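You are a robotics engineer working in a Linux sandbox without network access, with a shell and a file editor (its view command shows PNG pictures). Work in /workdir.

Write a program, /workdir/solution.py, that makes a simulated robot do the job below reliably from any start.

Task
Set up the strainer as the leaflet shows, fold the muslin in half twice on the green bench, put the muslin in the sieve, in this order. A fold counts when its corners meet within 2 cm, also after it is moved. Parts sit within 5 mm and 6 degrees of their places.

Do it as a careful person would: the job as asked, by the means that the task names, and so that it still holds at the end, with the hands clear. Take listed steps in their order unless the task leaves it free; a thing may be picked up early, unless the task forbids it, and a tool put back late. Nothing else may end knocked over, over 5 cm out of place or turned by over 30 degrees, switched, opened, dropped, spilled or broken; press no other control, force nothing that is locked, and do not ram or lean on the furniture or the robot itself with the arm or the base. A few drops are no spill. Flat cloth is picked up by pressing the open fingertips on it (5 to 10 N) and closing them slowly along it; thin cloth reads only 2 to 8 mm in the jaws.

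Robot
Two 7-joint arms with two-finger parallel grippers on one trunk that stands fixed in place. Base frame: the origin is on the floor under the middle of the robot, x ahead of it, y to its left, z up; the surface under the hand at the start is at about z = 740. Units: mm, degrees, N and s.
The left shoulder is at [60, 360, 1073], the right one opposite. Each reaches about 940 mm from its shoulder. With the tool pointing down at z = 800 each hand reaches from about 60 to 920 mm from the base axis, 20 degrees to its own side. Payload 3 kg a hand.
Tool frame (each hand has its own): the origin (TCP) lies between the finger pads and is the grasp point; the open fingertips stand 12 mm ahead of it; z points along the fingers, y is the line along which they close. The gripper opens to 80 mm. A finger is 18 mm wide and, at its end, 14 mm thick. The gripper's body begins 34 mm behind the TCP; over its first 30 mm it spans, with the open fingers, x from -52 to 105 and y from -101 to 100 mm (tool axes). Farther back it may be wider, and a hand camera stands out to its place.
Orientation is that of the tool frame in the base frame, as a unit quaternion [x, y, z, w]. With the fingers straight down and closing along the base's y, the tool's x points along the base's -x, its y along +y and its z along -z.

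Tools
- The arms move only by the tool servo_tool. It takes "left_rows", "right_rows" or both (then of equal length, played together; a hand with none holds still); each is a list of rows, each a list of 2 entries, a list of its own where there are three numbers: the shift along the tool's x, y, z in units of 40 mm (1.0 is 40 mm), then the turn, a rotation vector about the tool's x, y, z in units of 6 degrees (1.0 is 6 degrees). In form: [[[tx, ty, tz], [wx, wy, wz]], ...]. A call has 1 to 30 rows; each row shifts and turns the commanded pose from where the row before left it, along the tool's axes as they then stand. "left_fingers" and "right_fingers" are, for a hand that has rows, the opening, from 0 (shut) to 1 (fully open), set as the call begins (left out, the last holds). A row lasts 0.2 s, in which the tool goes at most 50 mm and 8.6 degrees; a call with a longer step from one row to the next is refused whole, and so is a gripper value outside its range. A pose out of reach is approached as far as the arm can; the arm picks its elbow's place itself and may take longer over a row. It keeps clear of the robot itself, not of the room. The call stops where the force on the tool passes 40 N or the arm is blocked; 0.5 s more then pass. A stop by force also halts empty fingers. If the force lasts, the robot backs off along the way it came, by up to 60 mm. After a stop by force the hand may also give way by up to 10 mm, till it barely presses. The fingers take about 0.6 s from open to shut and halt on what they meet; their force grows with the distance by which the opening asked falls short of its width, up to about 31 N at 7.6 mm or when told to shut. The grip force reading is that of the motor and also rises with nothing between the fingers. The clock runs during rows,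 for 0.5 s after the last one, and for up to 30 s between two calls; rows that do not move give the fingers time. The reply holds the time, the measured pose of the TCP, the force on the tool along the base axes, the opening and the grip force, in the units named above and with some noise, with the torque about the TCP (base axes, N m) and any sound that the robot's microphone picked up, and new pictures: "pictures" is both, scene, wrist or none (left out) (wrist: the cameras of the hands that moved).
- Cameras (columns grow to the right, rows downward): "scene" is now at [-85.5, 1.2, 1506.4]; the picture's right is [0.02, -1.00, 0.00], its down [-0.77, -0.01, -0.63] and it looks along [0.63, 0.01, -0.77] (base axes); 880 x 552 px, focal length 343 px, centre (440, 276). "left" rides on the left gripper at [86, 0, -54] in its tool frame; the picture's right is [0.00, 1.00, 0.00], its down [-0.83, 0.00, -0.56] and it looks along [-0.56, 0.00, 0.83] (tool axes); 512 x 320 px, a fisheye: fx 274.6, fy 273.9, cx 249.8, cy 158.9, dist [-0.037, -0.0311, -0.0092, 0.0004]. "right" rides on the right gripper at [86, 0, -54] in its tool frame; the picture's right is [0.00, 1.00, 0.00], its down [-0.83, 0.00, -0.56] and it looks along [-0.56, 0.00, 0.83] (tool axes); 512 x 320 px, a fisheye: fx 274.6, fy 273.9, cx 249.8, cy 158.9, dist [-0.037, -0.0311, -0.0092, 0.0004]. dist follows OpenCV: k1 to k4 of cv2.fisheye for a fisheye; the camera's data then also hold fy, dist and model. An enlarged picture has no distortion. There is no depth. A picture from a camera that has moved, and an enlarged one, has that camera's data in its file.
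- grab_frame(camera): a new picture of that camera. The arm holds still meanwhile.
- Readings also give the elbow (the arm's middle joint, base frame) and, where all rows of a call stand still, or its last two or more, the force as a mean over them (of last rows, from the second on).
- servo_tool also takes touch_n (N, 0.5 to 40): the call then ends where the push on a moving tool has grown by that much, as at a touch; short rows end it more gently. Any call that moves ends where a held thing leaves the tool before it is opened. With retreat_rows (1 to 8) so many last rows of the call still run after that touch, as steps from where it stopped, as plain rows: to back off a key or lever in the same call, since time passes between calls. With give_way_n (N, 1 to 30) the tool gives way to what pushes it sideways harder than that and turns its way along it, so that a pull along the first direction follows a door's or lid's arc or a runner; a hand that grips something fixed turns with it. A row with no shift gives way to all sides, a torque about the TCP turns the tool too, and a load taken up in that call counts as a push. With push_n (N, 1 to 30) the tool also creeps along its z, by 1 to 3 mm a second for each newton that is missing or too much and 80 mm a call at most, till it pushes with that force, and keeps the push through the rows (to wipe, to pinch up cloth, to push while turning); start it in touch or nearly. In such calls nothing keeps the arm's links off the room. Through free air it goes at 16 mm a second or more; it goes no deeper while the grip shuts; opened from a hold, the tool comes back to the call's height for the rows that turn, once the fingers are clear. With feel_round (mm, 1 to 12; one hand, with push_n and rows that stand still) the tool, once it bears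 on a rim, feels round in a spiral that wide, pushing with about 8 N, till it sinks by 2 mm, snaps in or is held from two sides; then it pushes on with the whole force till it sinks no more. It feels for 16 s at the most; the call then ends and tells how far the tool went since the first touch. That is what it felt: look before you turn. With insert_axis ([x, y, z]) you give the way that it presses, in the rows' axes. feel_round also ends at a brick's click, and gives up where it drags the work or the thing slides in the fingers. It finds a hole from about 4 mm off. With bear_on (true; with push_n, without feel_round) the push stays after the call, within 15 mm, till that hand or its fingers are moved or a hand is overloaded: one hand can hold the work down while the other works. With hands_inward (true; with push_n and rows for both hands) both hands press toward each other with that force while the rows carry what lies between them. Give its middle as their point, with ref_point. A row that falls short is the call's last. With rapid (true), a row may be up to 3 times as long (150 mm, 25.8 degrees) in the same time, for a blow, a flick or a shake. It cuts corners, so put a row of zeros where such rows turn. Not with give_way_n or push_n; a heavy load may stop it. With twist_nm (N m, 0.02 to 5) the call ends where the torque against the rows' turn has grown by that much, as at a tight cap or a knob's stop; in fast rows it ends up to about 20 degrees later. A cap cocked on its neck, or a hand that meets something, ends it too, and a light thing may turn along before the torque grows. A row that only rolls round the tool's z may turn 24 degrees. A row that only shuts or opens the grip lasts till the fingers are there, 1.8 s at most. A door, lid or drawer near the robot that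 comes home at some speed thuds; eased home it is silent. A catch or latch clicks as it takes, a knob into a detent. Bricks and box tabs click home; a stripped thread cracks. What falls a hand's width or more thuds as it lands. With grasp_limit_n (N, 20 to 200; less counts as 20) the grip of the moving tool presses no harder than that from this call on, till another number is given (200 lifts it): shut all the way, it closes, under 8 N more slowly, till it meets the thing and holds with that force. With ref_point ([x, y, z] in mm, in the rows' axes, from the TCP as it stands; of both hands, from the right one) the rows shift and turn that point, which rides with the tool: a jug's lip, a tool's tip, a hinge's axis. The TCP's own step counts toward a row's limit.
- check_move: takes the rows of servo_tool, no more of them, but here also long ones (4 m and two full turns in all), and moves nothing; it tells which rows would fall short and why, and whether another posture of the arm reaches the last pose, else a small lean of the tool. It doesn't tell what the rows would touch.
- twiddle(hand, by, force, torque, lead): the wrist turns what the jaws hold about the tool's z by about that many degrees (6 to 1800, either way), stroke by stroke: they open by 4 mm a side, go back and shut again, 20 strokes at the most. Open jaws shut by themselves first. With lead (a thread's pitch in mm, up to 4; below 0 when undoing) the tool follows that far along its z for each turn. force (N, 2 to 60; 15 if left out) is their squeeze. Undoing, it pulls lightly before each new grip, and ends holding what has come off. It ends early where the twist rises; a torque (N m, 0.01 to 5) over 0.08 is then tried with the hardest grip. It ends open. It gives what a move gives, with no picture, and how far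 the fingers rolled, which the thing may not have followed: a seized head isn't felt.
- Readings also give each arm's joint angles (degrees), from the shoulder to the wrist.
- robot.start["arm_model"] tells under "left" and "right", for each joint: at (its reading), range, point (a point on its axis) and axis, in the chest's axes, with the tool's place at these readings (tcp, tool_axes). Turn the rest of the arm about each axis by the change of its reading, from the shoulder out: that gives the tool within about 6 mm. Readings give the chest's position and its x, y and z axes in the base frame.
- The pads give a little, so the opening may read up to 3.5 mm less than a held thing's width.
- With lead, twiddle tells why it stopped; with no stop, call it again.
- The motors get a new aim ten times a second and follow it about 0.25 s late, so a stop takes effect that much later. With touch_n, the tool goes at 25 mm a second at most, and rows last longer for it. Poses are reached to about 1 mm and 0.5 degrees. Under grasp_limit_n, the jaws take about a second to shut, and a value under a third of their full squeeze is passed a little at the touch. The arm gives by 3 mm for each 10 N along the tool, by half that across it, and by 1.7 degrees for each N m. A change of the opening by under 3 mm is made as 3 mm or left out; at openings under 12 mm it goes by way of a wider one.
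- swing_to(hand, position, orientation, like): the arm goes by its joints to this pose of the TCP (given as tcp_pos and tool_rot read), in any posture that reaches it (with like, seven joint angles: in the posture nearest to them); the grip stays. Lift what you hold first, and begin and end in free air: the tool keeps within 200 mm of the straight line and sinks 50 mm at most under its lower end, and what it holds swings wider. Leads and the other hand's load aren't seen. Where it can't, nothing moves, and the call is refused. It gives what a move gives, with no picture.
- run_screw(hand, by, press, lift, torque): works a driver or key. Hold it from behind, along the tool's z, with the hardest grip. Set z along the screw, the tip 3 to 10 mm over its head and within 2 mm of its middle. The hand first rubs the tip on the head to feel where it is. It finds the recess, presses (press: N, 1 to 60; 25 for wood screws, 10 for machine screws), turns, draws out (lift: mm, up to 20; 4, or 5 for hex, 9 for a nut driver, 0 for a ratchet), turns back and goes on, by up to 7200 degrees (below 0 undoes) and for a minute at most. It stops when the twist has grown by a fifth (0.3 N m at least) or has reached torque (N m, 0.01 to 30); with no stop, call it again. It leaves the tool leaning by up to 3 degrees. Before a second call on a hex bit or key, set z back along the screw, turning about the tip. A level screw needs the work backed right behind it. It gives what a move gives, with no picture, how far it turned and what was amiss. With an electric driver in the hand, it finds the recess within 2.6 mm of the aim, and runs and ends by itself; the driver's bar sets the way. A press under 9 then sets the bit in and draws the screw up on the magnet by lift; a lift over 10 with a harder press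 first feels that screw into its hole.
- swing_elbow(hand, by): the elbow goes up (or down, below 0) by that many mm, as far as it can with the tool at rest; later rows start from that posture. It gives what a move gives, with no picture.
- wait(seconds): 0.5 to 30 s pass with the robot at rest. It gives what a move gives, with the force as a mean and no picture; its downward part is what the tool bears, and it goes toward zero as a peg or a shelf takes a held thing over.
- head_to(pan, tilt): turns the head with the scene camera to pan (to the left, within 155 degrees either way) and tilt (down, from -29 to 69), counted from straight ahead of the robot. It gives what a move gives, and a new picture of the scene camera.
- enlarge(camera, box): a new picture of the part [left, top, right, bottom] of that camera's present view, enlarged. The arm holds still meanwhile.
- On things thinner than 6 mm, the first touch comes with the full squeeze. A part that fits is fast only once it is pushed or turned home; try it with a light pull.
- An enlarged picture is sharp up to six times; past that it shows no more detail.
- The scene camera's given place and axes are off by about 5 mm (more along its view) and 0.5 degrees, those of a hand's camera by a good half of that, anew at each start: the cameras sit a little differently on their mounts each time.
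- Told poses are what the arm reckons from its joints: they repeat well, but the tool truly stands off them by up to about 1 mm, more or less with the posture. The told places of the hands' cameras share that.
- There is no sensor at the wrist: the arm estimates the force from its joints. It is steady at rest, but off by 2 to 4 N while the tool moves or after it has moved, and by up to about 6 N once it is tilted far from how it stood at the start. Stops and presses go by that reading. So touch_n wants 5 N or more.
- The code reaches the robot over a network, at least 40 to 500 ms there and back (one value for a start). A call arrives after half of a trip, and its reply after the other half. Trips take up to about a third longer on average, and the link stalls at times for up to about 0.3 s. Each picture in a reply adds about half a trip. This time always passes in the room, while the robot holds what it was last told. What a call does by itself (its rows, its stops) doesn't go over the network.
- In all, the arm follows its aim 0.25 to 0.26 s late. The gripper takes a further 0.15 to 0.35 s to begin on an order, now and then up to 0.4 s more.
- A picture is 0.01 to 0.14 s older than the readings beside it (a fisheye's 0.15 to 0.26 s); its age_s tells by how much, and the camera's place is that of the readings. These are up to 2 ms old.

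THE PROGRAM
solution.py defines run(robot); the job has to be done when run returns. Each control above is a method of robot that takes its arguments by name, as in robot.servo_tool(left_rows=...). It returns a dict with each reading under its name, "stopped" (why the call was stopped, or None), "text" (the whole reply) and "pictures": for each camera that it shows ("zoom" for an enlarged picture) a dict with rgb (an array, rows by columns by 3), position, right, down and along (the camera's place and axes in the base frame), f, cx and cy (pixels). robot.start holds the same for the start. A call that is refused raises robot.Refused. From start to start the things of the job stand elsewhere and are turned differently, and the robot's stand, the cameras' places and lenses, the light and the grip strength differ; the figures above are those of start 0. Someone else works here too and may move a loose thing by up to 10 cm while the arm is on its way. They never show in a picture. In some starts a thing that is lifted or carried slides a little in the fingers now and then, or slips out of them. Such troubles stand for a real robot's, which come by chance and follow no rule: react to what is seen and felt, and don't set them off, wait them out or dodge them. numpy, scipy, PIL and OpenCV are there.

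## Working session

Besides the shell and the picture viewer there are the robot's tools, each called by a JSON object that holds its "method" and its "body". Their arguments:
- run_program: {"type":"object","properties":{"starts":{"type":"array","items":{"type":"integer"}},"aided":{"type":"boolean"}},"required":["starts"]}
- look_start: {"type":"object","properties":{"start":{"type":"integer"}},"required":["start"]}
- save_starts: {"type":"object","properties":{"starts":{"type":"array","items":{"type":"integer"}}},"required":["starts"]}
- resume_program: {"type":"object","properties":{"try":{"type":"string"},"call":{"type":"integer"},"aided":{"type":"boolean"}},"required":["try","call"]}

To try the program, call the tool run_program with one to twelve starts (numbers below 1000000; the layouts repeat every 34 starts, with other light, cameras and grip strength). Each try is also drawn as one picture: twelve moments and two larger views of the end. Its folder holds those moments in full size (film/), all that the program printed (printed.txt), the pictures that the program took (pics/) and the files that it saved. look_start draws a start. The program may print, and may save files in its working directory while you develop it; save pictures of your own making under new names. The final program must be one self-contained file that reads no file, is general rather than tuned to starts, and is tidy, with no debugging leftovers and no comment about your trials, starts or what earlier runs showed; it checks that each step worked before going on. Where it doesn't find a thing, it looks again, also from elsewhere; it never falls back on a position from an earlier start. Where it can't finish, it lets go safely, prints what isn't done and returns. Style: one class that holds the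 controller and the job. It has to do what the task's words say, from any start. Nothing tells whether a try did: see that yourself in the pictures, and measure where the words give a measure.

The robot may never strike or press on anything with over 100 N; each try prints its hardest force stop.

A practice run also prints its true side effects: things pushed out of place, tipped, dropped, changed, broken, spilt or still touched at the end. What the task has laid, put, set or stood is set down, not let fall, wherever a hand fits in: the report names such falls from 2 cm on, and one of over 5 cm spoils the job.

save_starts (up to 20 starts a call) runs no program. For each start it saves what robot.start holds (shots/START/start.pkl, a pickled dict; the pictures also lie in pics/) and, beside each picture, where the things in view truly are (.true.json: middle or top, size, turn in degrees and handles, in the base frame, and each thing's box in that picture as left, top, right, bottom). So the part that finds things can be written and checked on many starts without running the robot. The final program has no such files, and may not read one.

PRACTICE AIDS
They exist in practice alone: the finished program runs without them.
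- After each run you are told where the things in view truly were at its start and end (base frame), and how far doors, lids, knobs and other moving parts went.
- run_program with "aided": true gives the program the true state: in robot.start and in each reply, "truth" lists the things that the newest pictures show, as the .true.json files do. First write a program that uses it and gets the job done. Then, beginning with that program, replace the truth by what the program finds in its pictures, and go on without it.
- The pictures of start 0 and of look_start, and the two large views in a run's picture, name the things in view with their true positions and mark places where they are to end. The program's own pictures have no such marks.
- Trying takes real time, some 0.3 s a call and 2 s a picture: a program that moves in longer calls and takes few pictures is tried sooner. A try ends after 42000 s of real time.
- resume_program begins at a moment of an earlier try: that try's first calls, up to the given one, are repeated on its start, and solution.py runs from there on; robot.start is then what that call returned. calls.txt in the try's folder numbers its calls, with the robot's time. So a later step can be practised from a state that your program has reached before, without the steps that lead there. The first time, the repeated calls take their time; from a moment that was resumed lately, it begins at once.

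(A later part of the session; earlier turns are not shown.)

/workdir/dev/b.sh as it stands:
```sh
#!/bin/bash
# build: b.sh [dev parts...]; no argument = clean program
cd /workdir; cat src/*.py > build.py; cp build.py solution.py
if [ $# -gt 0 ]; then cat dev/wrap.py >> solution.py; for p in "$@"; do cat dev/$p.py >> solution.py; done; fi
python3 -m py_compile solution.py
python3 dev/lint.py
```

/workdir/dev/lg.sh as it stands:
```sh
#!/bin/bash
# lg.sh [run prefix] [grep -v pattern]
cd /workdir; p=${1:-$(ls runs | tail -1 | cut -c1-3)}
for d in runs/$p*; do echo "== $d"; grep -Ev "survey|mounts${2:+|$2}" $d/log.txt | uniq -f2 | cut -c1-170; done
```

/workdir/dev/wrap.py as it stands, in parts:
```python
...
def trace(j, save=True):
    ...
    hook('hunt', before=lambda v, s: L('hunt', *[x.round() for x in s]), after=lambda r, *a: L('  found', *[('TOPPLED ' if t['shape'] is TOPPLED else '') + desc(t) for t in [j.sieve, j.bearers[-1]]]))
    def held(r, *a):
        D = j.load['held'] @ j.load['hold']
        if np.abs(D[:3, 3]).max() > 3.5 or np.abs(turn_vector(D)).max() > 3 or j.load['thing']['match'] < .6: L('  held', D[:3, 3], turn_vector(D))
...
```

{"method": "run_program", "body": {"starts": [171,173,190,174,175,179,180,181], "aided": true}}

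```text
start 171: the program ran to its end; ended at 51 s after 26 calls; force stops 0; side effects: strain bar is still touched; picture: runs/072_start171/film.png
truly, at the start (base frame, mm): straining tub middle [766.0, -485.0, 777.0], turned -72.0 degrees; wooden bearer middle [467.0, 252.0, 759.0], turned -91.0 degrees; wooden bearer middle [476.0, -67.0, 759.0], turned -88.0 degrees; wooden bearer middle [515.0, -384.0, 759.0], turned -90.0 degrees; sieve middle [691.0, 249.0, 758.0], turned 43.0 degrees; muslin middle [678.0, -109.0, 740.0], its own corners [[482.0, 24.0, 741.0], [545.0, -293.0, 741.0], [863.0, -237.0, 741.0], [800.0, 80.0, 741.0]], 100% lying open; green bench top [770.0, -100.0, 740.0], turned -90.0 degrees; sieve top [691.0, 249.0, 744.0], turned 43.0 degrees
truly, at the end (base frame, mm): straining tub middle [766.0, -485.0, 777.0], turned -72.0 degrees; wooden bearer middle [838.0, -462.0, 854.0], turned -71.0 degrees; wooden bearer middle [476.0, -67.0, 759.0], turned -88.0 degrees; wooden bearer middle [515.0, -384.0, 759.0], turned -90.0 degrees; sieve middle [691.0, 249.0, 758.0], turned 43.0 degrees; muslin middle [678.0, -109.0, 740.0], its own corners [[482.0, 24.0, 741.0], [545.0, -293.0, 741.0], [863.0, -237.0, 741.0], [800.0, 80.0, 741.0]], 100% lying open; green bench top [770.0, -100.0, 740.0], turned -90.0 degrees; sieve top [691.0, 249.0, 744.0], turned 43.0 degrees; clove canister middle [1055.0, -710.0, 803.0], turned -81.0 degrees

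start 173: the program ran to its end; ended at 48 s after 25 calls; force stops 0; side effects: strain bar is still touched; picture: runs/072_start173/film.png
truly, at the start (base frame, mm): straining tub middle [687.0, -312.0, 777.0], turned 0.0 degrees; wooden bearer middle [439.0, 432.0, 759.0], turned 92.0 degrees; wooden bearer middle [394.0, 100.0, 759.0], turned -91.0 degrees; wooden bearer middle [468.0, -277.0, 759.0], turned -117.0 degrees; sieve middle [609.0, 371.0, 758.0], turned 2.0 degrees; muslin middle [617.0, 53.0, 750.0], its own corners [[467.0, 148.0, 741.0], [524.0, -87.0, 741.0], [734.0, -44.0, 741.0], [709.0, 202.0, 741.0]], 57% lying open; green bench top [720.0, 50.0, 740.0], turned -90.0 degrees; sieve top [609.0, 371.0, 744.0], turned 2.0 degrees
truly, at the end (base frame, mm): straining tub middle [687.0, -312.0, 777.0], turned 0.0 degrees; wooden bearer middle [439.0, 432.0, 759.0], turned 92.0 degrees; wooden bearer middle [394.0, 100.0, 759.0], turned -91.0 degrees; wooden bearer middle [686.0, -387.0, 860.0], turned -180.0 degrees; sieve middle [609.0, 371.0, 758.0], turned 2.0 degrees; muslin middle [617.0, 53.0, 750.0], its own corners [[467.0, 148.0, 741.0], [524.0, -87.0, 741.0], [734.0, -44.0, 741.0], [709.0, 202.0, 741.0]], 57% lying open; green bench top [720.0, 50.0, 740.0], turned -90.0 degrees; sieve top [609.0, 371.0, 744.0], turned 2.0 degrees; clove canister middle [1005.0, -560.0, 803.0], turned -81.0 degrees

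start 190: the program ran to its end; ended at 47 s after 26 calls; force stops 0; side effects: strain bar is still touched; picture: runs/072_start190/film.png
truly, at the start (base frame, mm): straining tub middle [716.0, -581.0, 777.0], turned 74.0 degrees; wooden bearer middle [539.0, 191.0, 759.0], turned 107.0 degrees; wooden bearer middle [543.0, -153.0, 759.0], turned 90.0 degrees; wooden bearer middle [518.0, -460.0, 759.0], turned -93.0 degrees; sieve middle [778.0, 217.0, 758.0], turned -154.0 degrees; muslin middle [717.0, -147.0, 750.0], its own corners [[567.0, -52.0, 741.0], [624.0, -286.0, 741.0], [834.0, -243.0, 741.0], [809.0, 2.0, 741.0]], 57% lying open; green bench top [820.0, -150.0, 740.0], turned -90.0 degrees; sieve top [778.0, 217.0, 744.0], turned -154.0 degrees
truly, at the end (base frame, mm): straining tub middle [716.0, -581.0, 777.0], turned 74.0 degrees; wooden bearer middle [539.0, 191.0, 759.0], turned 107.0 degrees; wooden bearer middle [786.0, -603.0, 859.0], turned 74.0 degrees; wooden bearer middle [518.0, -460.0, 759.0], turned -93.0 degrees; sieve middle [778.0, 217.0, 758.0], turned -154.0 degrees; muslin middle [717.0, -147.0, 750.0], its own corners [[567.0, -52.0, 741.0], [624.0, -286.0, 741.0], [834.0, -243.0, 741.0], [809.0, 2.0, 741.0]], 57% lying open; green bench top [820.0, -150.0, 740.0], turned -90.0 degrees; sieve top [778.0, 217.0, 744.0], turned -154.0 degrees; clove canister middle [1105.0, -760.0, 803.0], turned -81.0 degrees

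start 174: the program ran to its end; ended at 46 s after 25 calls; force stops 0; side effects: strain bar is still touched; picture: runs/072_start174/film.png
truly, at the start (base frame, mm): straining tub middle [641.0, -323.0, 777.0], turned -108.0 degrees; wooden bearer middle [436.0, 335.0, 759.0], turned -83.0 degrees; wooden bearer middle [413.0, 21.0, 759.0], turned -98.0 degrees; wooden bearer middle [433.0, -307.0, 759.0], turned 92.0 degrees; sieve middle [644.0, 361.0, 758.0], turned 53.0 degrees; muslin middle [664.0, 7.0, 740.0], its own corners [[470.0, 142.0, 741.0], [529.0, -175.0, 741.0], [847.0, -123.0, 741.0], [788.0, 195.0, 741.0]], 100% lying open; green bench top [720.0, 0.0, 740.0], turned -90.0 degrees; sieve top [644.0, 361.0, 744.0], turned 53.0 degrees
truly, at the end (base frame, mm): straining tub middle [641.0, -323.0, 777.0], turned -108.0 degrees; wooden bearer middle [436.0, 335.0, 759.0], turned -83.0 degrees; wooden bearer middle [709.0, -349.0, 857.0], turned -109.0 degrees; wooden bearer middle [433.0, -307.0, 759.0], turned 92.0 degrees; sieve middle [644.0, 361.0, 758.0], turned 53.0 degrees; muslin middle [664.0, 7.0, 740.0], its own corners [[470.0, 142.0, 741.0], [529.0, -175.0, 741.0], [847.0, -123.0, 741.0], [788.0, 195.0, 741.0]], 100% lying open; green bench top [720.0, 0.0, 740.0], turned -90.0 degrees; sieve top [644.0, 361.0, 744.0], turned 53.0 degrees; clove canister middle [1005.0, -610.0, 803.0], turned -81.0 degrees

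start 175: the program ran to its end; ended at 51 s after 26 calls; force stops 0; side effects: strain bar is still touched; picture: runs/072_start175/film.png
truly, at the start (base frame, mm): straining tub middle [643.0, -455.0, 777.0], turned -106.0 degrees; wooden bearer middle [400.0, 319.0, 759.0], turned 88.0 degrees; wooden bearer middle [382.0, -30.0, 759.0], turned -93.0 degrees; wooden bearer middle [427.0, -324.0, 759.0], turned -79.0 degrees; sieve middle [583.0, 252.0, 758.0], turned 167.0 degrees; muslin middle [567.0, -47.0, 750.0], its own corners [[417.0, 48.0, 741.0], [474.0, -187.0, 741.0], [684.0, -143.0, 741.0], [659.0, 102.0, 741.0]], 57% lying open; green bench top [670.0, -50.0, 740.0], turned -90.0 degrees; sieve top [583.0, 252.0, 744.0], turned 167.0 degrees
truly, at the end (base frame, mm): straining tub middle [643.0, -455.0, 777.0], turned -106.0 degrees; wooden bearer middle [400.0, 319.0, 759.0], turned 88.0 degrees; wooden bearer middle [714.0, -476.0, 847.0], turned -106.0 degrees; wooden bearer middle [427.0, -324.0, 759.0], turned -79.0 degrees; sieve middle [583.0, 252.0, 758.0], turned 167.0 degrees; muslin middle [567.0, -47.0, 750.0], its own corners [[417.0, 48.0, 741.0], [474.0, -187.0, 741.0], [684.0, -143.0, 741.0], [659.0, 102.0, 741.0]], 57% lying open; green bench top [670.0, -50.0, 740.0], turned -90.0 degrees; sieve top [583.0, 252.0, 744.0], turned 167.0 degrees; clove canister middle [955.0, -660.0, 803.0], turned -81.0 degrees

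start 179: the program ran to its end; ended at 51 s after 26 calls; force stops 0; side effects: strain bar is still touched; picture: runs/072_start179/film.png
truly, at the start (base frame, mm): straining tub middle [756.0, -397.0, 777.0], turned 119.0 degrees; wooden bearer middle [452.0, 373.0, 759.0], turned -70.0 degrees; wooden bearer middle [436.0, -8.0, 759.0], turned -96.0 degrees; wooden bearer middle [499.0, -254.0, 759.0], turned -92.0 degrees; sieve middle [667.0, 384.0, 758.0], turned -167.0 degrees; muslin middle [635.0, -10.0, 740.0], its own corners [[459.0, 146.0, 741.0], [479.0, -173.0, 741.0], [802.0, -161.0, 741.0], [781.0, 162.0, 741.0]], 100% lying open; green bench top [720.0, 0.0, 740.0], turned -90.0 degrees; sieve top [667.0, 384.0, 744.0], turned -167.0 degrees; leaflet middle [926.0, 12.0, 873.0], turned -91.0 degrees
truly, at the end (base frame, mm): straining tub middle [756.0, -397.0, 777.0], turned 119.0 degrees; wooden bearer middle [452.0, 373.0, 759.0], turned -70.0 degrees; wooden bearer middle [823.0, -357.0, 860.0], turned 120.0 degrees; wooden bearer middle [499.0, -254.0, 759.0], turned -92.0 degrees; sieve middle [667.0, 384.0, 758.0], turned -167.0 degrees; muslin middle [635.0, -10.0, 740.0], its own corners [[459.0, 146.0, 741.0], [479.0, -173.0, 741.0], [802.0, -161.0, 741.0], [781.0, 162.0, 741.0]], 100% lying open; green bench top [720.0, 0.0, 740.0], turned -90.0 degrees; sieve top [667.0, 384.0, 744.0], turned -167.0 degrees; leaflet middle [926.0, 12.0, 873.0], turned -91.0 degrees; clove canister middle [1005.0, -610.0, 803.0], turned -81.0 degrees

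start 180: the program ran to its end; ended at 46 s after 25 calls; force stops 0; side effects: strain bar is still touched; picture: runs/072_start180/film.png
truly, at the start (base frame, mm): straining tub middle [751.0, -448.0, 777.0], turned 117.0 degrees; wooden bearer middle [489.0, 422.0, 759.0], turned 81.0 degrees; wooden bearer middle [438.0, -4.0, 759.0], turned -91.0 degrees; wooden bearer middle [518.0, -384.0, 759.0], turned 81.0 degrees; sieve middle [687.0, 338.0, 758.0], turned 10.0 degrees; muslin middle [667.0, 3.0, 750.0], its own corners [[517.0, 98.0, 741.0], [574.0, -136.0, 741.0], [784.0, -93.0, 741.0], [759.0, 152.0, 741.0]], 57% lying open; green bench top [770.0, 0.0, 740.0], turned -90.0 degrees; sieve top [687.0, 338.0, 744.0], turned 10.0 degrees
truly, at the end (base frame, mm): straining tub middle [751.0, -448.0, 777.0], turned 117.0 degrees; wooden bearer middle [489.0, 422.0, 759.0], turned 81.0 degrees; wooden bearer middle [818.0, -410.0, 860.0], turned 117.0 degrees; wooden bearer middle [518.0, -384.0, 759.0], turned 81.0 degrees; sieve middle [687.0, 338.0, 758.0], turned 10.0 degrees; muslin middle [667.0, 3.0, 750.0], its own corners [[517.0, 98.0, 741.0], [574.0, -136.0, 741.0], [784.0, -93.0, 741.0], [759.0, 152.0, 741.0]], 57% lying open; green bench top [770.0, 0.0, 740.0], turned -90.0 degrees; sieve top [687.0, 338.0, 744.0], turned 10.0 degrees; leaflet middle [938.0, -50.0, 873.0], turned -98.0 degrees; clove canister middle [1055.0, -610.0, 803.0], turned -81.0 degrees

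start 181: the program ran to its end; ended at 43 s after 25 calls; force stops 0; side effects: strain bar is still touched; picture: runs/072_start181/film.png
truly, at the start (base frame, mm): straining tub middle [671.0, -499.0, 777.0], turned 38.0 degrees; wooden bearer middle [419.0, 245.0, 759.0], turned -92.0 degrees; wooden bearer middle [439.0, -148.0, 759.0], turned -85.0 degrees; wooden bearer middle [391.0, -390.0, 759.0], turned -91.0 degrees; sieve middle [612.0, 247.0, 758.0], turned -8.0 degrees; muslin middle [617.0, -97.0, 750.0], its own corners [[467.0, -2.0, 741.0], [524.0, -236.0, 741.0], [734.0, -193.0, 741.0], [709.0, 52.0, 741.0]], 57% lying open; green bench top [720.0, -100.0, 740.0], turned -90.0 degrees; sieve top [612.0, 247.0, 744.0], turned -8.0 degrees
truly, at the end (base frame, mm): straining tub middle [671.0, -499.0, 777.0], turned 38.0 degrees; wooden bearer middle [419.0, 245.0, 759.0], turned -92.0 degrees; wooden bearer middle [439.0, -148.0, 759.0], turned -85.0 degrees; wooden bearer middle [717.0, -558.0, 861.0], turned -141.0 degrees; sieve middle [612.0, 247.0, 758.0], turned -8.0 degrees; muslin middle [617.0, -97.0, 750.0], its own corners [[467.0, -2.0, 741.0], [524.0, -236.0, 741.0], [734.0, -193.0, 741.0], [709.0, 52.0, 741.0]], 57% lying open; green bench top [720.0, -100.0, 740.0], turned -90.0 degrees; sieve top [612.0, 247.0, 744.0], turned -8.0 degrees; clove canister middle [1005.0, -710.0, 803.0], turned -81.0 degrees
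```

```bash
cd /workdir && dev/lg.sh "" " take |  rub 2.0|overhang -| a0.[5-9]"; python3 dev/tops.py "" 3 6
```

```text
== runs/072_start171
  File "solution.py", line 1602, in g     if after: after(r, *a, **k) TypeError: trace.<locals>.held() got an unexpected keyword argument 'with_tub'
== runs/072_start173
  File "solution.py", line 1602, in g     if after: after(r, *a, **k) TypeError: trace.<locals>.held() got an unexpected keyword argument 'with_tub'
== runs/072_start174
  File "solution.py", line 1602, in g     if after: after(r, *a, **k) TypeError: trace.<locals>.held() got an unexpected keyword argument 'with_tub'
== runs/072_start175
  File "solution.py", line 1602, in g     if after: after(r, *a, **k) TypeError: trace.<locals>.held() got an unexpected keyword argument 'with_tub'
== runs/072_start179
  File "solution.py", line 1602, in g     if after: after(r, *a, **k) TypeError: trace.<locals>.held() got an unexpected keyword argument 'with_tub'
== runs/072_start180
  File "solution.py", line 1602, in g     if after: after(r, *a, **k) TypeError: trace.<locals>.held() got an unexpected keyword argument 'with_tub'
== runs/072_start181
  File "solution.py", line 1602, in g     if after: after(r, *a, **k) TypeError: trace.<locals>.held() got an unexpected keyword argument 'with_tub'
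== runs/072_start190
  File "solution.py", line 1602, in g     if after: after(r, *a, **k) TypeError: trace.<locals>.held() got an unexpected keyword argument 'with_tub'
```

View /workdir/view/a.png

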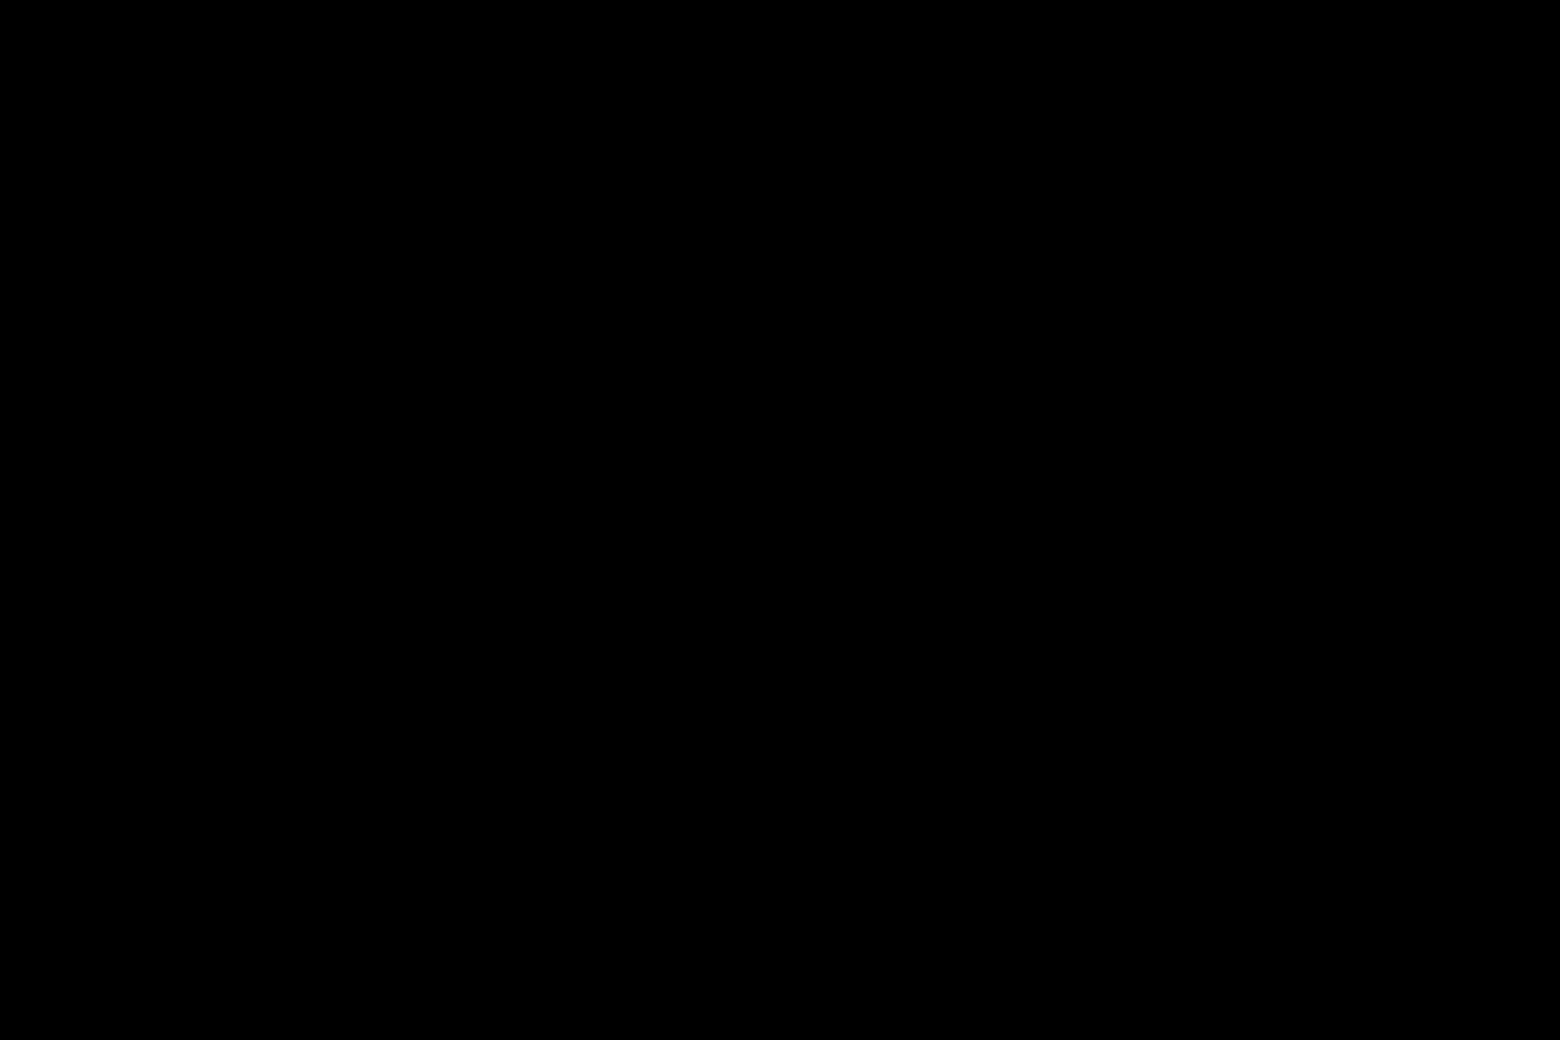

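```bash
cd /workdir && sed -i 's/def held(r, \*a):/def held(r, *a, **k):/' dev/wrap.py && dev/b.sh full
```

```text
(no output)
```

{"method": "run_program", "body": {"starts": [171,173,190,174,175,179], "aided": true}}

```text
start 171: the program ran to its end; ended at 681 s after 368 calls; force stops 0; side effects: none; picture: runs/073_start171/film.png
truly, at the start (base frame, mm): straining tub middle [766.0, -485.0, 777.0], turned -72.0 degrees; wooden bearer middle [467.0, 252.0, 759.0], turned -91.0 degrees; wooden bearer middle [476.0, -67.0, 759.0], turned -88.0 degrees; wooden bearer middle [515.0, -384.0, 759.0], turned -90.0 degrees; sieve middle [691.0, 249.0, 758.0], turned 43.0 degrees; muslin middle [678.0, -109.0, 740.0], its own corners [[482.0, 24.0, 741.0], [545.0, -293.0, 741.0], [863.0, -237.0, 741.0], [800.0, 80.0, 741.0]], 100% lying open; green bench top [770.0, -100.0, 740.0], turned -90.0 degrees; sieve top [691.0, 249.0, 744.0], turned 43.0 degrees
truly, at the end (base frame, mm): straining tub middle [767.0, -486.0, 777.0], turned -71.0 degrees; wooden bearer middle [697.0, -511.0, 814.0], turned -71.0 degrees; wooden bearer middle [768.0, -486.0, 814.0], turned 109.0 degrees; wooden bearer middle [838.0, -462.0, 814.0], turned 109.0 degrees; sieve middle [768.0, -487.0, 841.0], turned 19.0 degrees; muslin middle [744.0, -473.0, 831.0], its own corners [[713.0, -572.0, 831.0], [715.0, -570.0, 830.0], [724.0, -583.0, 828.0], [721.0, -580.0, 828.0]], 28% lying open; green bench top [770.0, -100.0, 740.0], turned -90.0 degrees; sieve top [768.0, -487.0, 827.0], turned -71.0 degrees

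start 173: the program ran to its end; ended at 581 s after 289 calls; force stops 1, the hardest at 46 N; side effects: none; picture: runs/073_start173/film.png
truly, at the start (base frame, mm): straining tub middle [687.0, -312.0, 777.0], turned 0.0 degrees; wooden bearer middle [439.0, 432.0, 759.0], turned 92.0 degrees; wooden bearer middle [394.0, 100.0, 759.0], turned -91.0 degrees; wooden bearer middle [468.0, -277.0, 759.0], turned -117.0 degrees; sieve middle [609.0, 371.0, 758.0], turned 2.0 degrees; muslin middle [617.0, 53.0, 750.0], its own corners [[467.0, 148.0, 741.0], [524.0, -87.0, 741.0], [734.0, -44.0, 741.0], [709.0, 202.0, 741.0]], 57% lying open; green bench top [720.0, 50.0, 740.0], turned -90.0 degrees; sieve top [609.0, 371.0, 744.0], turned 2.0 degrees
truly, at the end (base frame, mm): straining tub middle [688.0, -311.0, 777.0], turned 1.0 degrees; wooden bearer middle [688.0, -236.0, 814.0], turned 1.0 degrees; wooden bearer middle [690.0, -387.0, 814.0], turned -179.0 degrees; wooden bearer middle [689.0, -311.0, 814.0], turned -179.0 degrees; sieve middle [691.0, -312.0, 841.0], turned 1.0 degrees; muslin middle [521.0, 75.0, 753.0], its own corners [[605.0, 101.0, 741.0], [594.0, 88.0, 742.0], [593.0, 89.0, 742.0], [579.0, 78.0, 746.0]], 18% lying open; green bench top [720.0, 50.0, 740.0], turned -90.0 degrees; sieve top [691.0, -312.0, 827.0], turned 1.0 degrees; leaflet middle [948.0, 42.0, 873.0], turned -95.0 degrees

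start 190: the program ran to its end; ended at 417 s after 231 calls; force stops 0; side effects: none; picture: runs/073_start190/film.png
truly, at the start (base frame, mm): straining tub middle [716.0, -581.0, 777.0], turned 74.0 degrees; wooden bearer middle [539.0, 191.0, 759.0], turned 107.0 degrees; wooden bearer middle [543.0, -153.0, 759.0], turned 90.0 degrees; wooden bearer middle [518.0, -460.0, 759.0], turned -93.0 degrees; sieve middle [778.0, 217.0, 758.0], turned -154.0 degrees; muslin middle [717.0, -147.0, 750.0], its own corners [[567.0, -52.0, 741.0], [624.0, -286.0, 741.0], [834.0, -243.0, 741.0], [809.0, 2.0, 741.0]], 57% lying open; green bench top [820.0, -150.0, 740.0], turned -90.0 degrees; sieve top [778.0, 217.0, 744.0], turned -154.0 degrees
truly, at the end (base frame, mm): straining tub middle [717.0, -581.0, 777.0], turned 73.0 degrees; wooden bearer middle [644.0, -559.0, 814.0], turned 73.0 degrees; wooden bearer middle [788.0, -603.0, 814.0], turned 73.0 degrees; wooden bearer middle [716.0, -580.0, 814.0], turned 73.0 degrees; sieve middle [717.0, -580.0, 841.0], turned 73.0 degrees; muslin middle [648.0, 21.0, 741.0], its own corners [[488.0, 186.0, 741.0], [479.0, -129.0, 741.0], [797.0, -140.0, 741.0], [808.0, 178.0, 741.0]], 100% lying open; green bench top [820.0, -150.0, 740.0], turned -90.0 degrees; leaflet middle [996.0, -253.0, 873.0], turned -94.0 degrees

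start 174: the program ran to its end; ended at 432 s after 232 calls; force stops 0; side effects: none; picture: runs/073_start174/film.png
truly, at the start (base frame, mm): straining tub middle [641.0, -323.0, 777.0], turned -108.0 degrees; wooden bearer middle [436.0, 335.0, 759.0], turned -83.0 degrees; wooden bearer middle [413.0, 21.0, 759.0], turned -98.0 degrees; wooden bearer middle [433.0, -307.0, 759.0], turned 92.0 degrees; sieve middle [644.0, 361.0, 758.0], turned 53.0 degrees; muslin middle [664.0, 7.0, 740.0], its own corners [[470.0, 142.0, 741.0], [529.0, -175.0, 741.0], [847.0, -123.0, 741.0], [788.0, 195.0, 741.0]], 100% lying open; green bench top [720.0, 0.0, 740.0], turned -90.0 degrees; sieve top [644.0, 361.0, 744.0], turned 53.0 degrees
truly, at the end (base frame, mm): straining tub middle [640.0, -323.0, 777.0], turned -108.0 degrees; wooden bearer middle [640.0, -321.0, 814.0], turned -108.0 degrees; wooden bearer middle [711.0, -346.0, 814.0], turned -108.0 degrees; wooden bearer middle [569.0, -298.0, 814.0], turned -108.0 degrees; sieve middle [639.0, -321.0, 841.0], turned -18.0 degrees; muslin middle [626.0, -331.0, 836.0], its own corners [[690.0, -414.0, 830.0], [567.0, -368.0, 843.0], [705.0, -423.0, 828.0], [683.0, -438.0, 828.0]], 29% lying open; green bench top [720.0, 0.0, 740.0], turned -90.0 degrees; sieve top [639.0, -321.0, 827.0], turned -108.0 degrees

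start 175: the program ran to its end; ended at 693 s after 349 calls; force stops 0; side effects: none; picture: runs/073_start175/film.png
truly, at the start (base frame, mm): straining tub middle [643.0, -455.0, 777.0], turned -106.0 degrees; wooden bearer middle [400.0, 319.0, 759.0], turned 88.0 degrees; wooden bearer middle [382.0, -30.0, 759.0], turned -93.0 degrees; wooden bearer middle [427.0, -324.0, 759.0], turned -79.0 degrees; sieve middle [583.0, 252.0, 758.0], turned 167.0 degrees; muslin middle [567.0, -47.0, 750.0], its own corners [[417.0, 48.0, 741.0], [474.0, -187.0, 741.0], [684.0, -143.0, 741.0], [659.0, 102.0, 741.0]], 57% lying open; green bench top [670.0, -50.0, 740.0], turned -90.0 degrees; sieve top [583.0, 252.0, 744.0], turned 167.0 degrees
truly, at the end (base frame, mm): straining tub middle [643.0, -455.0, 777.0], turned -106.0 degrees; wooden bearer middle [572.0, -436.0, 814.0], turned 74.0 degrees; wooden bearer middle [715.0, -477.0, 814.0], turned -106.0 degrees; wooden bearer middle [643.0, -456.0, 814.0], turned 74.0 degrees; sieve middle [644.0, -455.0, 841.0], turned 164.0 degrees; muslin middle [633.0, -434.0, 831.0], its own corners [[553.0, -500.0, 834.0], [554.0, -499.0, 832.0], [553.0, -509.0, 832.0], [551.0, -507.0, 828.0]], 27% lying open; green bench top [670.0, -50.0, 740.0], turned -90.0 degrees; sieve top [644.0, -455.0, 827.0], turned -106.0 degrees

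start 179: the program ran to its end; ended at 600 s after 294 calls; force stops 0; side effects: none; picture: runs/073_start179/film.png
truly, at the start (base frame, mm): straining tub middle [756.0, -397.0, 777.0], turned 119.0 degrees; wooden bearer middle [452.0, 373.0, 759.0], turned -70.0 degrees; wooden bearer middle [436.0, -8.0, 759.0], turned -96.0 degrees; wooden bearer middle [499.0, -254.0, 759.0], turned -92.0 degrees; sieve middle [667.0, 384.0, 758.0], turned -167.0 degrees; muslin middle [635.0, -10.0, 740.0], its own corners [[459.0, 146.0, 741.0], [479.0, -173.0, 741.0], [802.0, -161.0, 741.0], [781.0, 162.0, 741.0]], 100% lying open; green bench top [720.0, 0.0, 740.0], turned -90.0 degrees; sieve top [667.0, 384.0, 744.0], turned -167.0 degrees; leaflet middle [926.0, 12.0, 873.0], turned -91.0 degrees
truly, at the end (base frame, mm): straining tub middle [758.0, -396.0, 777.0], turned 120.0 degrees; wooden bearer middle [693.0, -432.0, 814.0], turned 120.0 degrees; wooden bearer middle [823.0, -359.0, 814.0], turned 120.0 degrees; wooden bearer middle [758.0, -395.0, 814.0], turned 120.0 degrees; sieve middle [758.0, -395.0, 841.0], turned 120.0 degrees; muslin middle [741.0, -409.0, 831.0], its own corners [[708.0, -505.0, 830.0], [715.0, -501.0, 830.0], [720.0, -515.0, 829.0], [718.0, -512.0, 828.0]], 29% lying open; green bench top [720.0, 0.0, 740.0], turned -90.0 degrees; sieve top [758.0, -395.0, 827.0], turned 120.0 degrees
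```

```bash
cd /workdir && dev/lg.sh "" " take |  rub 2.0|overhang -| a0.[5-9]"; python3 dev/tops.py "" 3 6
```

```text
== runs/073_start171
[24 43s] STOP stopped in row 25 (right hand): the held thing left the tool; the commanded pose is now the measured one
[24 49s] PRINT Trying again: stopped in row 25 (right hand): the held thing left the tool; the commanded pose is now the measured one
[28 56s] hunt [ 800. -396.  861.]
[34 70s]   found [691.  249.1 740. ] [43.2  0.   0. ] m0.97 TOPPLED [ 780.5 -267.8  789.4] [-76.9 -17.2   0.2] m0.97
[43 82s]   held [ 2.5  0.5 18.5] [ -0.5 -19.5  -0.2]
[45 84s] STOP stopped in row 2 (right hand): the held thing left the tool; the commanded pose is now the measured one
[45 84s] PRINT Trying again: stopped in row 2 (right hand): the held thing left the tool; the commanded pose is now the measured one
[49 92s] hunt [ 779. -269.  844.]
[55 106s]   found [691.  249.1 740. ] [43.2  0.   0. ] m0.97 TOPPLED [ 783.8 -264.3  789.1] [-80.3 -16.8   0.2] m0.98
[70 130s]   held [-0.4  0.3  0.1] [0.2 3.6 0.5]
[128 224s] tip up right [ 528.2 -659.9  756.4] -1
[140 251s] hunt [ 661. -680.  749.]
[146 265s]   found [691.  249.1 740. ] [43.2  0.   0. ] m0.97 [ 662.3 -708.1  759. ] [ 0.9  0.  -0. ] m0.97
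[199 354s] front 410.1 396.0
[224 405s]   jaws [2.2, 2.2]
[233 429s] cloth [[405,113],[384,-40],[704,-46],[723,114]] a0.48 T [[386,-40,-8],[392,-44,-1],[711,-45,2],[706,-42,1]]
[245 450s]   jaws [2.2]
[252 472s] cloth [[588,120],[564,-39],[716,-48],[734,110]] a0.24 T [[708,-46,3],[702,-46,3],[720,-47,2],[715,-44,1]]
[257 486s]   overhang 12
[259 488s]   overhang 27
[263 495s] cloth [[411,20],[396,-141],[552,-146],[566,10]] a0.26 T [[394,-131,4],[395,-126,3],[396,-144,2],[398,-139,0]]
[263 495s]   overhang 16
[268 505s]   overhang 18
[270 506s]   overhang 28
[275 515s] cloth [[406,21],[392,-140],[549,-144],[561,14]] a0.26 T [[390,-128,2],[392,-125,2],[392,-143,1],[394,-137,0]]
[275 515s]   overhang 19
[280 525s]   overhang 20
[282 526s]   overhang 26
[286 534s] cloth [[396,8],[399,-144],[555,-141],[556,18]] a0.26 T [[393,-131,4],[394,-127,2],[395,-145,1],[397,-139,0]]
[286 534s]   overhang 16
[293 545s]   overhang 30
[297 552s] cloth [[393,6],[396,-146],[554,-141],[556,16]] a0.26 T [[391,-132,3],[392,-128,2],[394,-146,1],[395,-141,0]]
[297 552s] PRINT Trying again: the folded muslin does not come to the bench's edge
[299 552s] cloth [[393,6],[396,-146],[554,-141],[556,16]] a0.26 T [[391,-132,3],[392,-128,2],[394,-146,1],[395,-141,0]]
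[299 552s]   overhang 19
[304 562s]   overhang 20
[306 564s]   overhang 27
[310 571s] cloth [[392,5],[398,-148],[554,-140],[555,17]] a0.26 T [[392,-133,3],[393,-130,2],[395,-148,1],[396,-142,0]]
[310 571s]   overhang 17
[315 581s]   overhang 18
[317 582s]   overhang 28
[321 590s] cloth [[390,2],[399,-150],[555,-140],[554,17]] a0.26 T [[393,-136,3],[394,-132,2],[396,-150,1],[397,-144,0]]
[321 590s]   overhang 17
[326 599s]   overhang 18
[328 601s]   overhang 28
[332 608s] cloth [[388,0],[402,-154],[558,-140],[552,18]] a0.26 T [[395,-139,4],[397,-136,3],[399,-154,2],[399,-148,1]]
[332 608s]   overhang 16
[337 618s]   overhang 15
[339 620s]   overhang 30
[343 628s] cloth [[390,7],[394,-154],[552,-142],[548,16]] a0.26 T [[389,-139,0],[391,-136,-1],[393,-154,-1],[394,-148,-2]]
[343 628s] PRINT Trying again: the folded muslin does not come to the bench's edge
[345 628s] cloth [[390,7],[394,-154],[552,-142],[548,16]] a0.26 T [[389,-139,0],[391,-136,-1],[393,-154,-1],[394,-148,-2]]
[345 628s]   overhang 23
[357 650s]   jaws [3.2]
[358 654s]   jaws [3.0]
[361 661s] EXTRA right hand out of reach, approached as far as the arm can row 1 (row 1: the arm is stretched; short by 10.0 mm and 0.0 degrees)
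[361 662s]   jaws [3.0]
[368 681s] END
== runs/073_start173
[24 45s] STOP stopped in row 5 (right hand): the held thing left the tool; the commanded pose is now the measured one
[24 46s] PRINT Trying again: stopped in row 5 (right hand): the held thing left the tool; the commanded pose is now the measured one
[27 52s] hunt [ 544. -306.  857.]
[33 66s]   found [608.6 370.8 739.9] [2.3 0.  0. ] m0.99 [ 487.9 -289.8  759. ] [60.  0.  0.] m0.93
[137 250s]   held [ 5.3  0.1 -2.4] [0.3 0.  0. ]
[142 256s]   held [ 5.3  0.4 -2.4] [ 0.1 -1.6  0. ]
[148 263s]   held [ 5.1  0.1 -1. ] [-0.2 -2.9 -0. ]
[155 272s]   held [ 5.1  0.2 -2. ] [ 0.  -4.9  0.1]
[160 278s]   held [ 4.4  0.3 -1.3] [ 0.2 -4.8  0.1]
[171 303s] front 360.2 348.0
[219 404s]   jaws [2.0, 2.3]
[228 432s] cloth [[357,158],[338,4],[656,0],[669,160]] a0.48 T [[338,6,-5],[339,3,-4],[658,1,3],[658,5,1]]
[240 459s]   jaws [2.0]
[247 481s] cloth [[533,159],[510,2],[664,2],[676,159]] a0.24 T [[663,9,4],[665,5,3],[669,3,2],[667,6,1]]
[252 498s]   overhang 4
[254 500s]   overhang 18
[256 502s]   overhang 28
[261 512s] cloth [[328,52],[338,-102],[494,-102],[498,52]] a0.26 T [[342,-97,-1],[340,-99,-2],[338,-103,-4],[341,-101,-5]]
[261 512s]   overhang 27
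[273 536s]   jaws [3.5]
[274 541s]   jaws [3.2]
[276 541s] EXTRA right hand out of reach, approached as far as the arm can row 27 (row 27: the arm is stretched; short by 6.0 mm and 0.0 degrees)
[277 551s] PRINT Trying again: an arm fell short of its goal
[284 569s] cloth [[514,150],[462,89],[552,-43],[602,100]] a0.16 T [[605,101,1],[594,88,2],[593,89,2],[579,78,6]]
[286 569s] cloth [[514,150],[462,89],[554,-43],[602,100]] a0.16 T [[605,101,1],[594,88,2],[593,89,2],[579,78,6]]
[287 569s] STOP stopped in row 23 (left hand): the force on the tool passed its limit at 46 N (the readings are from after the stop) (ha
[287 569s] EXTRA right hand out of reach, approached as far as the arm can row 22 (row 22: the arm would meet the other arm; short by 9.0 mm and 0.0 degrees)
[287 579s] PRINT Trying again: stopped in row 23 (left hand): the force on the tool passed its limit at 46 N (the readings are from after the stop) (hand on the other arm
[288 579s] EXTRA left hand out of reach, approached as far as the arm can row 2 (row 2: the arm would meet the other arm; short by 4.0 mm and 0.0 degrees)
[288 580s] PRINT Stopped: an arm fell short of its goal. Not done: fold the muslin and lay it in the sieve.
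[289 580s] END
== runs/073_start174
[106 174s]   held [-2.5  0.7 -0.3] [ 0.   4.1 -0.1]
[111 180s]   held [-2.6  0.6  0.1] [-0.   5.3 -0.1]
[116 185s]   held [-2.3  0.7  0.1] [ 0.1  5.5 -0.1]
[121 191s]   held [-2.1  0.5  0.1] [0.2 5.6 0. ]
[135 220s] front 360.2 348.0
[171 291s]   jaws [4.8, 2.4]
[180 315s] cloth [[357,179],[339,20],[656,23],[666,182]] a0.49 T [[339,21,-4],[358,21,2],[678,50,1],[661,24,1]]
[192 339s]   jaws [2.0]
[199 360s] cloth [[524,189],[520,33],[655,21],[676,178]] a0.24 T [[666,33,2],[539,44,23],[682,46,1],[661,22,1]]
[204 374s]   overhang 8
[206 376s]   overhang 20
[208 377s]   overhang 28
[212 384s] cloth [[352,78],[334,-66],[494,-73],[512,83]] a0.25 T [[348,-72,2],[353,55,22],[362,-87,1],[338,-69,-2]]
[212 384s]   overhang 24
[224 406s]   jaws [3.2]
[225 411s]   jaws [2.4]
[232 432s] END
== runs/073_start175
[126 228s] front 310.6 300.0
[184 344s]   jaws [2.5, 2.2]
[192 370s] cloth [[306,113],[286,-40],[603,-46],[620,114]] a0.48 T [[288,-39,-6],[290,-41,-4],[608,-45,4],[607,-40,1]]
[204 395s]   jaws [2.0]
[211 416s] cloth [[488,118],[467,-41],[620,-42],[632,115]] a0.24 T [[615,-42,4],[613,-41,3],[625,-42,2],[623,-38,1]]
[216 431s]   overhang 12
[218 434s]   overhang 26
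[222 441s] cloth [[296,12],[296,-140],[453,-146],[464,6]] a0.26 T [[295,-133,4],[297,-132,3],[297,-144,2],[300,-141,1]]
[222 441s]   overhang 15
[227 452s]   overhang 16
[229 454s]   overhang 26
[234 464s] cloth [[291,12],[297,-145],[452,-146],[456,12]] a0.26 T [[293,-133,4],[295,-132,3],[295,-145,2],[298,-141,0]]
[234 464s]   overhang 18
[241 477s]   overhang 27
[245 486s] cloth [[286,8],[296,-146],[453,-142],[453,12]] a0.26 T [[292,-134,3],[294,-134,2],[294,-146,1],[297,-143,0]]
[245 486s]   overhang 20
[252 498s]   overhang 27
[256 505s] cloth [[282,4],[297,-150],[454,-140],[452,12]] a0.26 T [[292,-138,3],[295,-138,2],[295,-150,1],[297,-146,0]]
[256 505s] PRINT Trying again: the folded muslin does not come to the bench's edge
[258 505s] cloth [[282,4],[297,-150],[453,-144],[452,12]] a0.26 T [[292,-138,3],[295,-138,2],[295,-150,1],[297,-146,0]]
[258 505s]   overhang 20
[265 519s]   overhang 28
[269 528s] cloth [[280,0],[300,-154],[458,-143],[450,12]] a0.26 T [[295,-142,4],[297,-142,3],[298,-154,2],[300,-150,1]]
[269 528s]   overhang 17
[274 538s]   overhang 18
[276 540s]   overhang 27
[280 548s] cloth [[279,-4],[302,-158],[458,-142],[446,12]] a0.26 T [[296,-146,4],[299,-145,3],[300,-157,2],[301,-153,1]]
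[280 548s]   overhang 17
[285 560s]   overhang 16
[287 561s]   overhang 28
[291 569s] cloth [[274,-8],[302,-162],[458,-144],[444,10]] a0.26 T [[295,-150,3],[298,-149,3],[299,-161,2],[301,-157,0]]
[291 569s]   overhang 18
[298 581s]   overhang 28
[302 589s] cloth [[273,-12],[302,-163],[458,-144],[441,10]] a0.26 T [[295,-152,3],[298,-152,2],[299,-164,1],[300,-160,0]]
[302 589s] PRINT Trying again: the folded muslin does not come to the bench's edge
[304 589s] cloth [[273,-12],[302,-163],[458,-144],[441,10]] a0.26 T [[295,-152,3],[298,-152,2],[299,-164,1],[300,-160,0]]
[304 589s]   overhang 18
[309 600s]   overhang 20
[311 602s]   overhang 28
[315 610s] cloth [[268,-17],[302,-167],[458,-144],[438,7]] a0.26 T [[295,-156,3],[298,-155,2],[300,-168,1],[301,-163,0]]
[315 610s]   overhang 18
[320 620s]   overhang 20
[322 622s]   overhang 28
[327 632s] cloth [[266,-18],[300,-168],[456,-146],[435,7]] a0.26 T [[294,-158,2],[297,-158,2],[299,-170,1],[300,-166,0]]
[327 632s]   overhang 21
[339 658s]   jaws [3.0]
[349 693s] END
== runs/073_start179
[46 82s] STOP stopped in row 8 (right hand): the held thing left the tool; the commanded pose is now the measured one
[46 85s] PRINT Trying again: stopped in row 8 (right hand): the held thing left the tool; the commanded pose is now the measured one
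[50 94s] hunt [521. 204. 817.]
[56 107s]   found [667.6 383.7 739.9] [13.  0.  0.] m0.98 TOPPLED [467.3 259.9 749. ] [79.4  0.  -0. ] m0.95
[85 163s]   seated [ 0.3  1.  -2.5] [0.1 0.1 0.1] m0.95
[107 192s] tip up left [412.8 192.5 756.4] -1
[110 199s] EXTRA left hand out of reach, approached as far as the arm can row 1 (row 1: joint 4, 6 at its end (1 is at the shoulder); short by 12.0 mm and 0.0 degrees)
[110 200s] PRINT Trying again: an arm fell short of its goal
[114 207s] tip up left [411.7 192.3 756.4] -1
[126 237s] hunt [437. 323. 749.]
[132 250s]   found [667.6 383.7 739.9] [13.  0.  0.] m0.97 [465.7 323.  759. ] [-89.9   0.    0. ] m0.96
[169 319s] STOP stopped in row 7 (left hand): the held thing left the tool; the commanded pose is now the measured one
[169 321s] PRINT Trying again: stopped in row 7 (left hand): the held thing left the tool; the commanded pose is now the measured one
[172 326s] hunt [562. 324. 765.]
[178 340s]   found [563.8 339.7 740. ] [-89.7  -0.   -0. ] m0.97 [ 693.  -433.5  813.9] [-60.1   0.   -0. ] m0.96
[208 400s] front 360.5 348.0
[233 450s]   jaws [2.1, 2.1]
[242 475s] cloth [[356,117],[333,-36],[658,-40],[674,118]] a0.49 T [[334,-37,-7],[341,-40,-1],[662,-39,2],[654,-36,1]]
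[254 499s]   jaws [2.1]
[261 520s] cloth [[538,127],[510,-34],[661,-46],[686,112]] a0.25 T [[653,-45,4],[650,-43,3],[666,-45,2],[658,-40,1]]
[266 536s]   overhang 18
[268 538s]   overhang 28
[272 545s] cloth [[366,48],[333,-114],[489,-134],[520,22]] a0.26 T [[334,-104,0],[337,-101,-1],[335,-117,-3],[339,-109,-3]]
[272 545s]   overhang 24
[284 567s]   jaws [4.2]
[285 572s]   jaws [3.0]
[294 600s] END
== runs/073_start190
[26 48s]   held [ 1.2 -0.1  4.1] [-0.1  2.7  0. ]
[30 53s]   held [ 0.9 -0.1  4.7] [-0.1  0.4 -0. ]
[34 63s]   held [ 0.9 -0.1  4.7] [ 0.   1.9 -0.2]
[123 209s] PRINT Trying again: the sieve is not seen in the jaws
[159 277s] front 459.8 444.0
[219 392s]   jaws [0.0, 0.0]
[219 392s] PRINT Trying again: the muslin is not in the jaws as it should be
[228 412s] EXTRA left hand out of reach, approached as far as the arm can row 9 (row 9: the arm would meet the other arm; short by 11.0 mm and 3.0 degrees)
[228 412s] EXTRA right hand out of reach, approached as far as the arm can row 9 (row 9: the arm would meet the other arm; short by 9.0 mm and 3.0 degrees)
[228 412s] EXTRA the right wrist leant on something, up to 9 N 
[229 415s] STOP stopped in row 2 (left hand): the arm was blocked (arm near the other arm); the commanded pose is now the measured one
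[229 416s] PRINT Trying again: stopped in row 2 (left hand): the arm was blocked (arm near the other arm); the commanded pose is now the measured one
[230 416s] STOP stopped in row 3 (left hand): the arm was blocked (arm near the other arm); the commanded pose is now the measured one
[230 417s] PRINT Stopped: stopped in row 3 (left hand): the arm was blocked (arm near the other arm); the commanded pose is now the measured one. Not done: fold the musli
[231 417s] END
```

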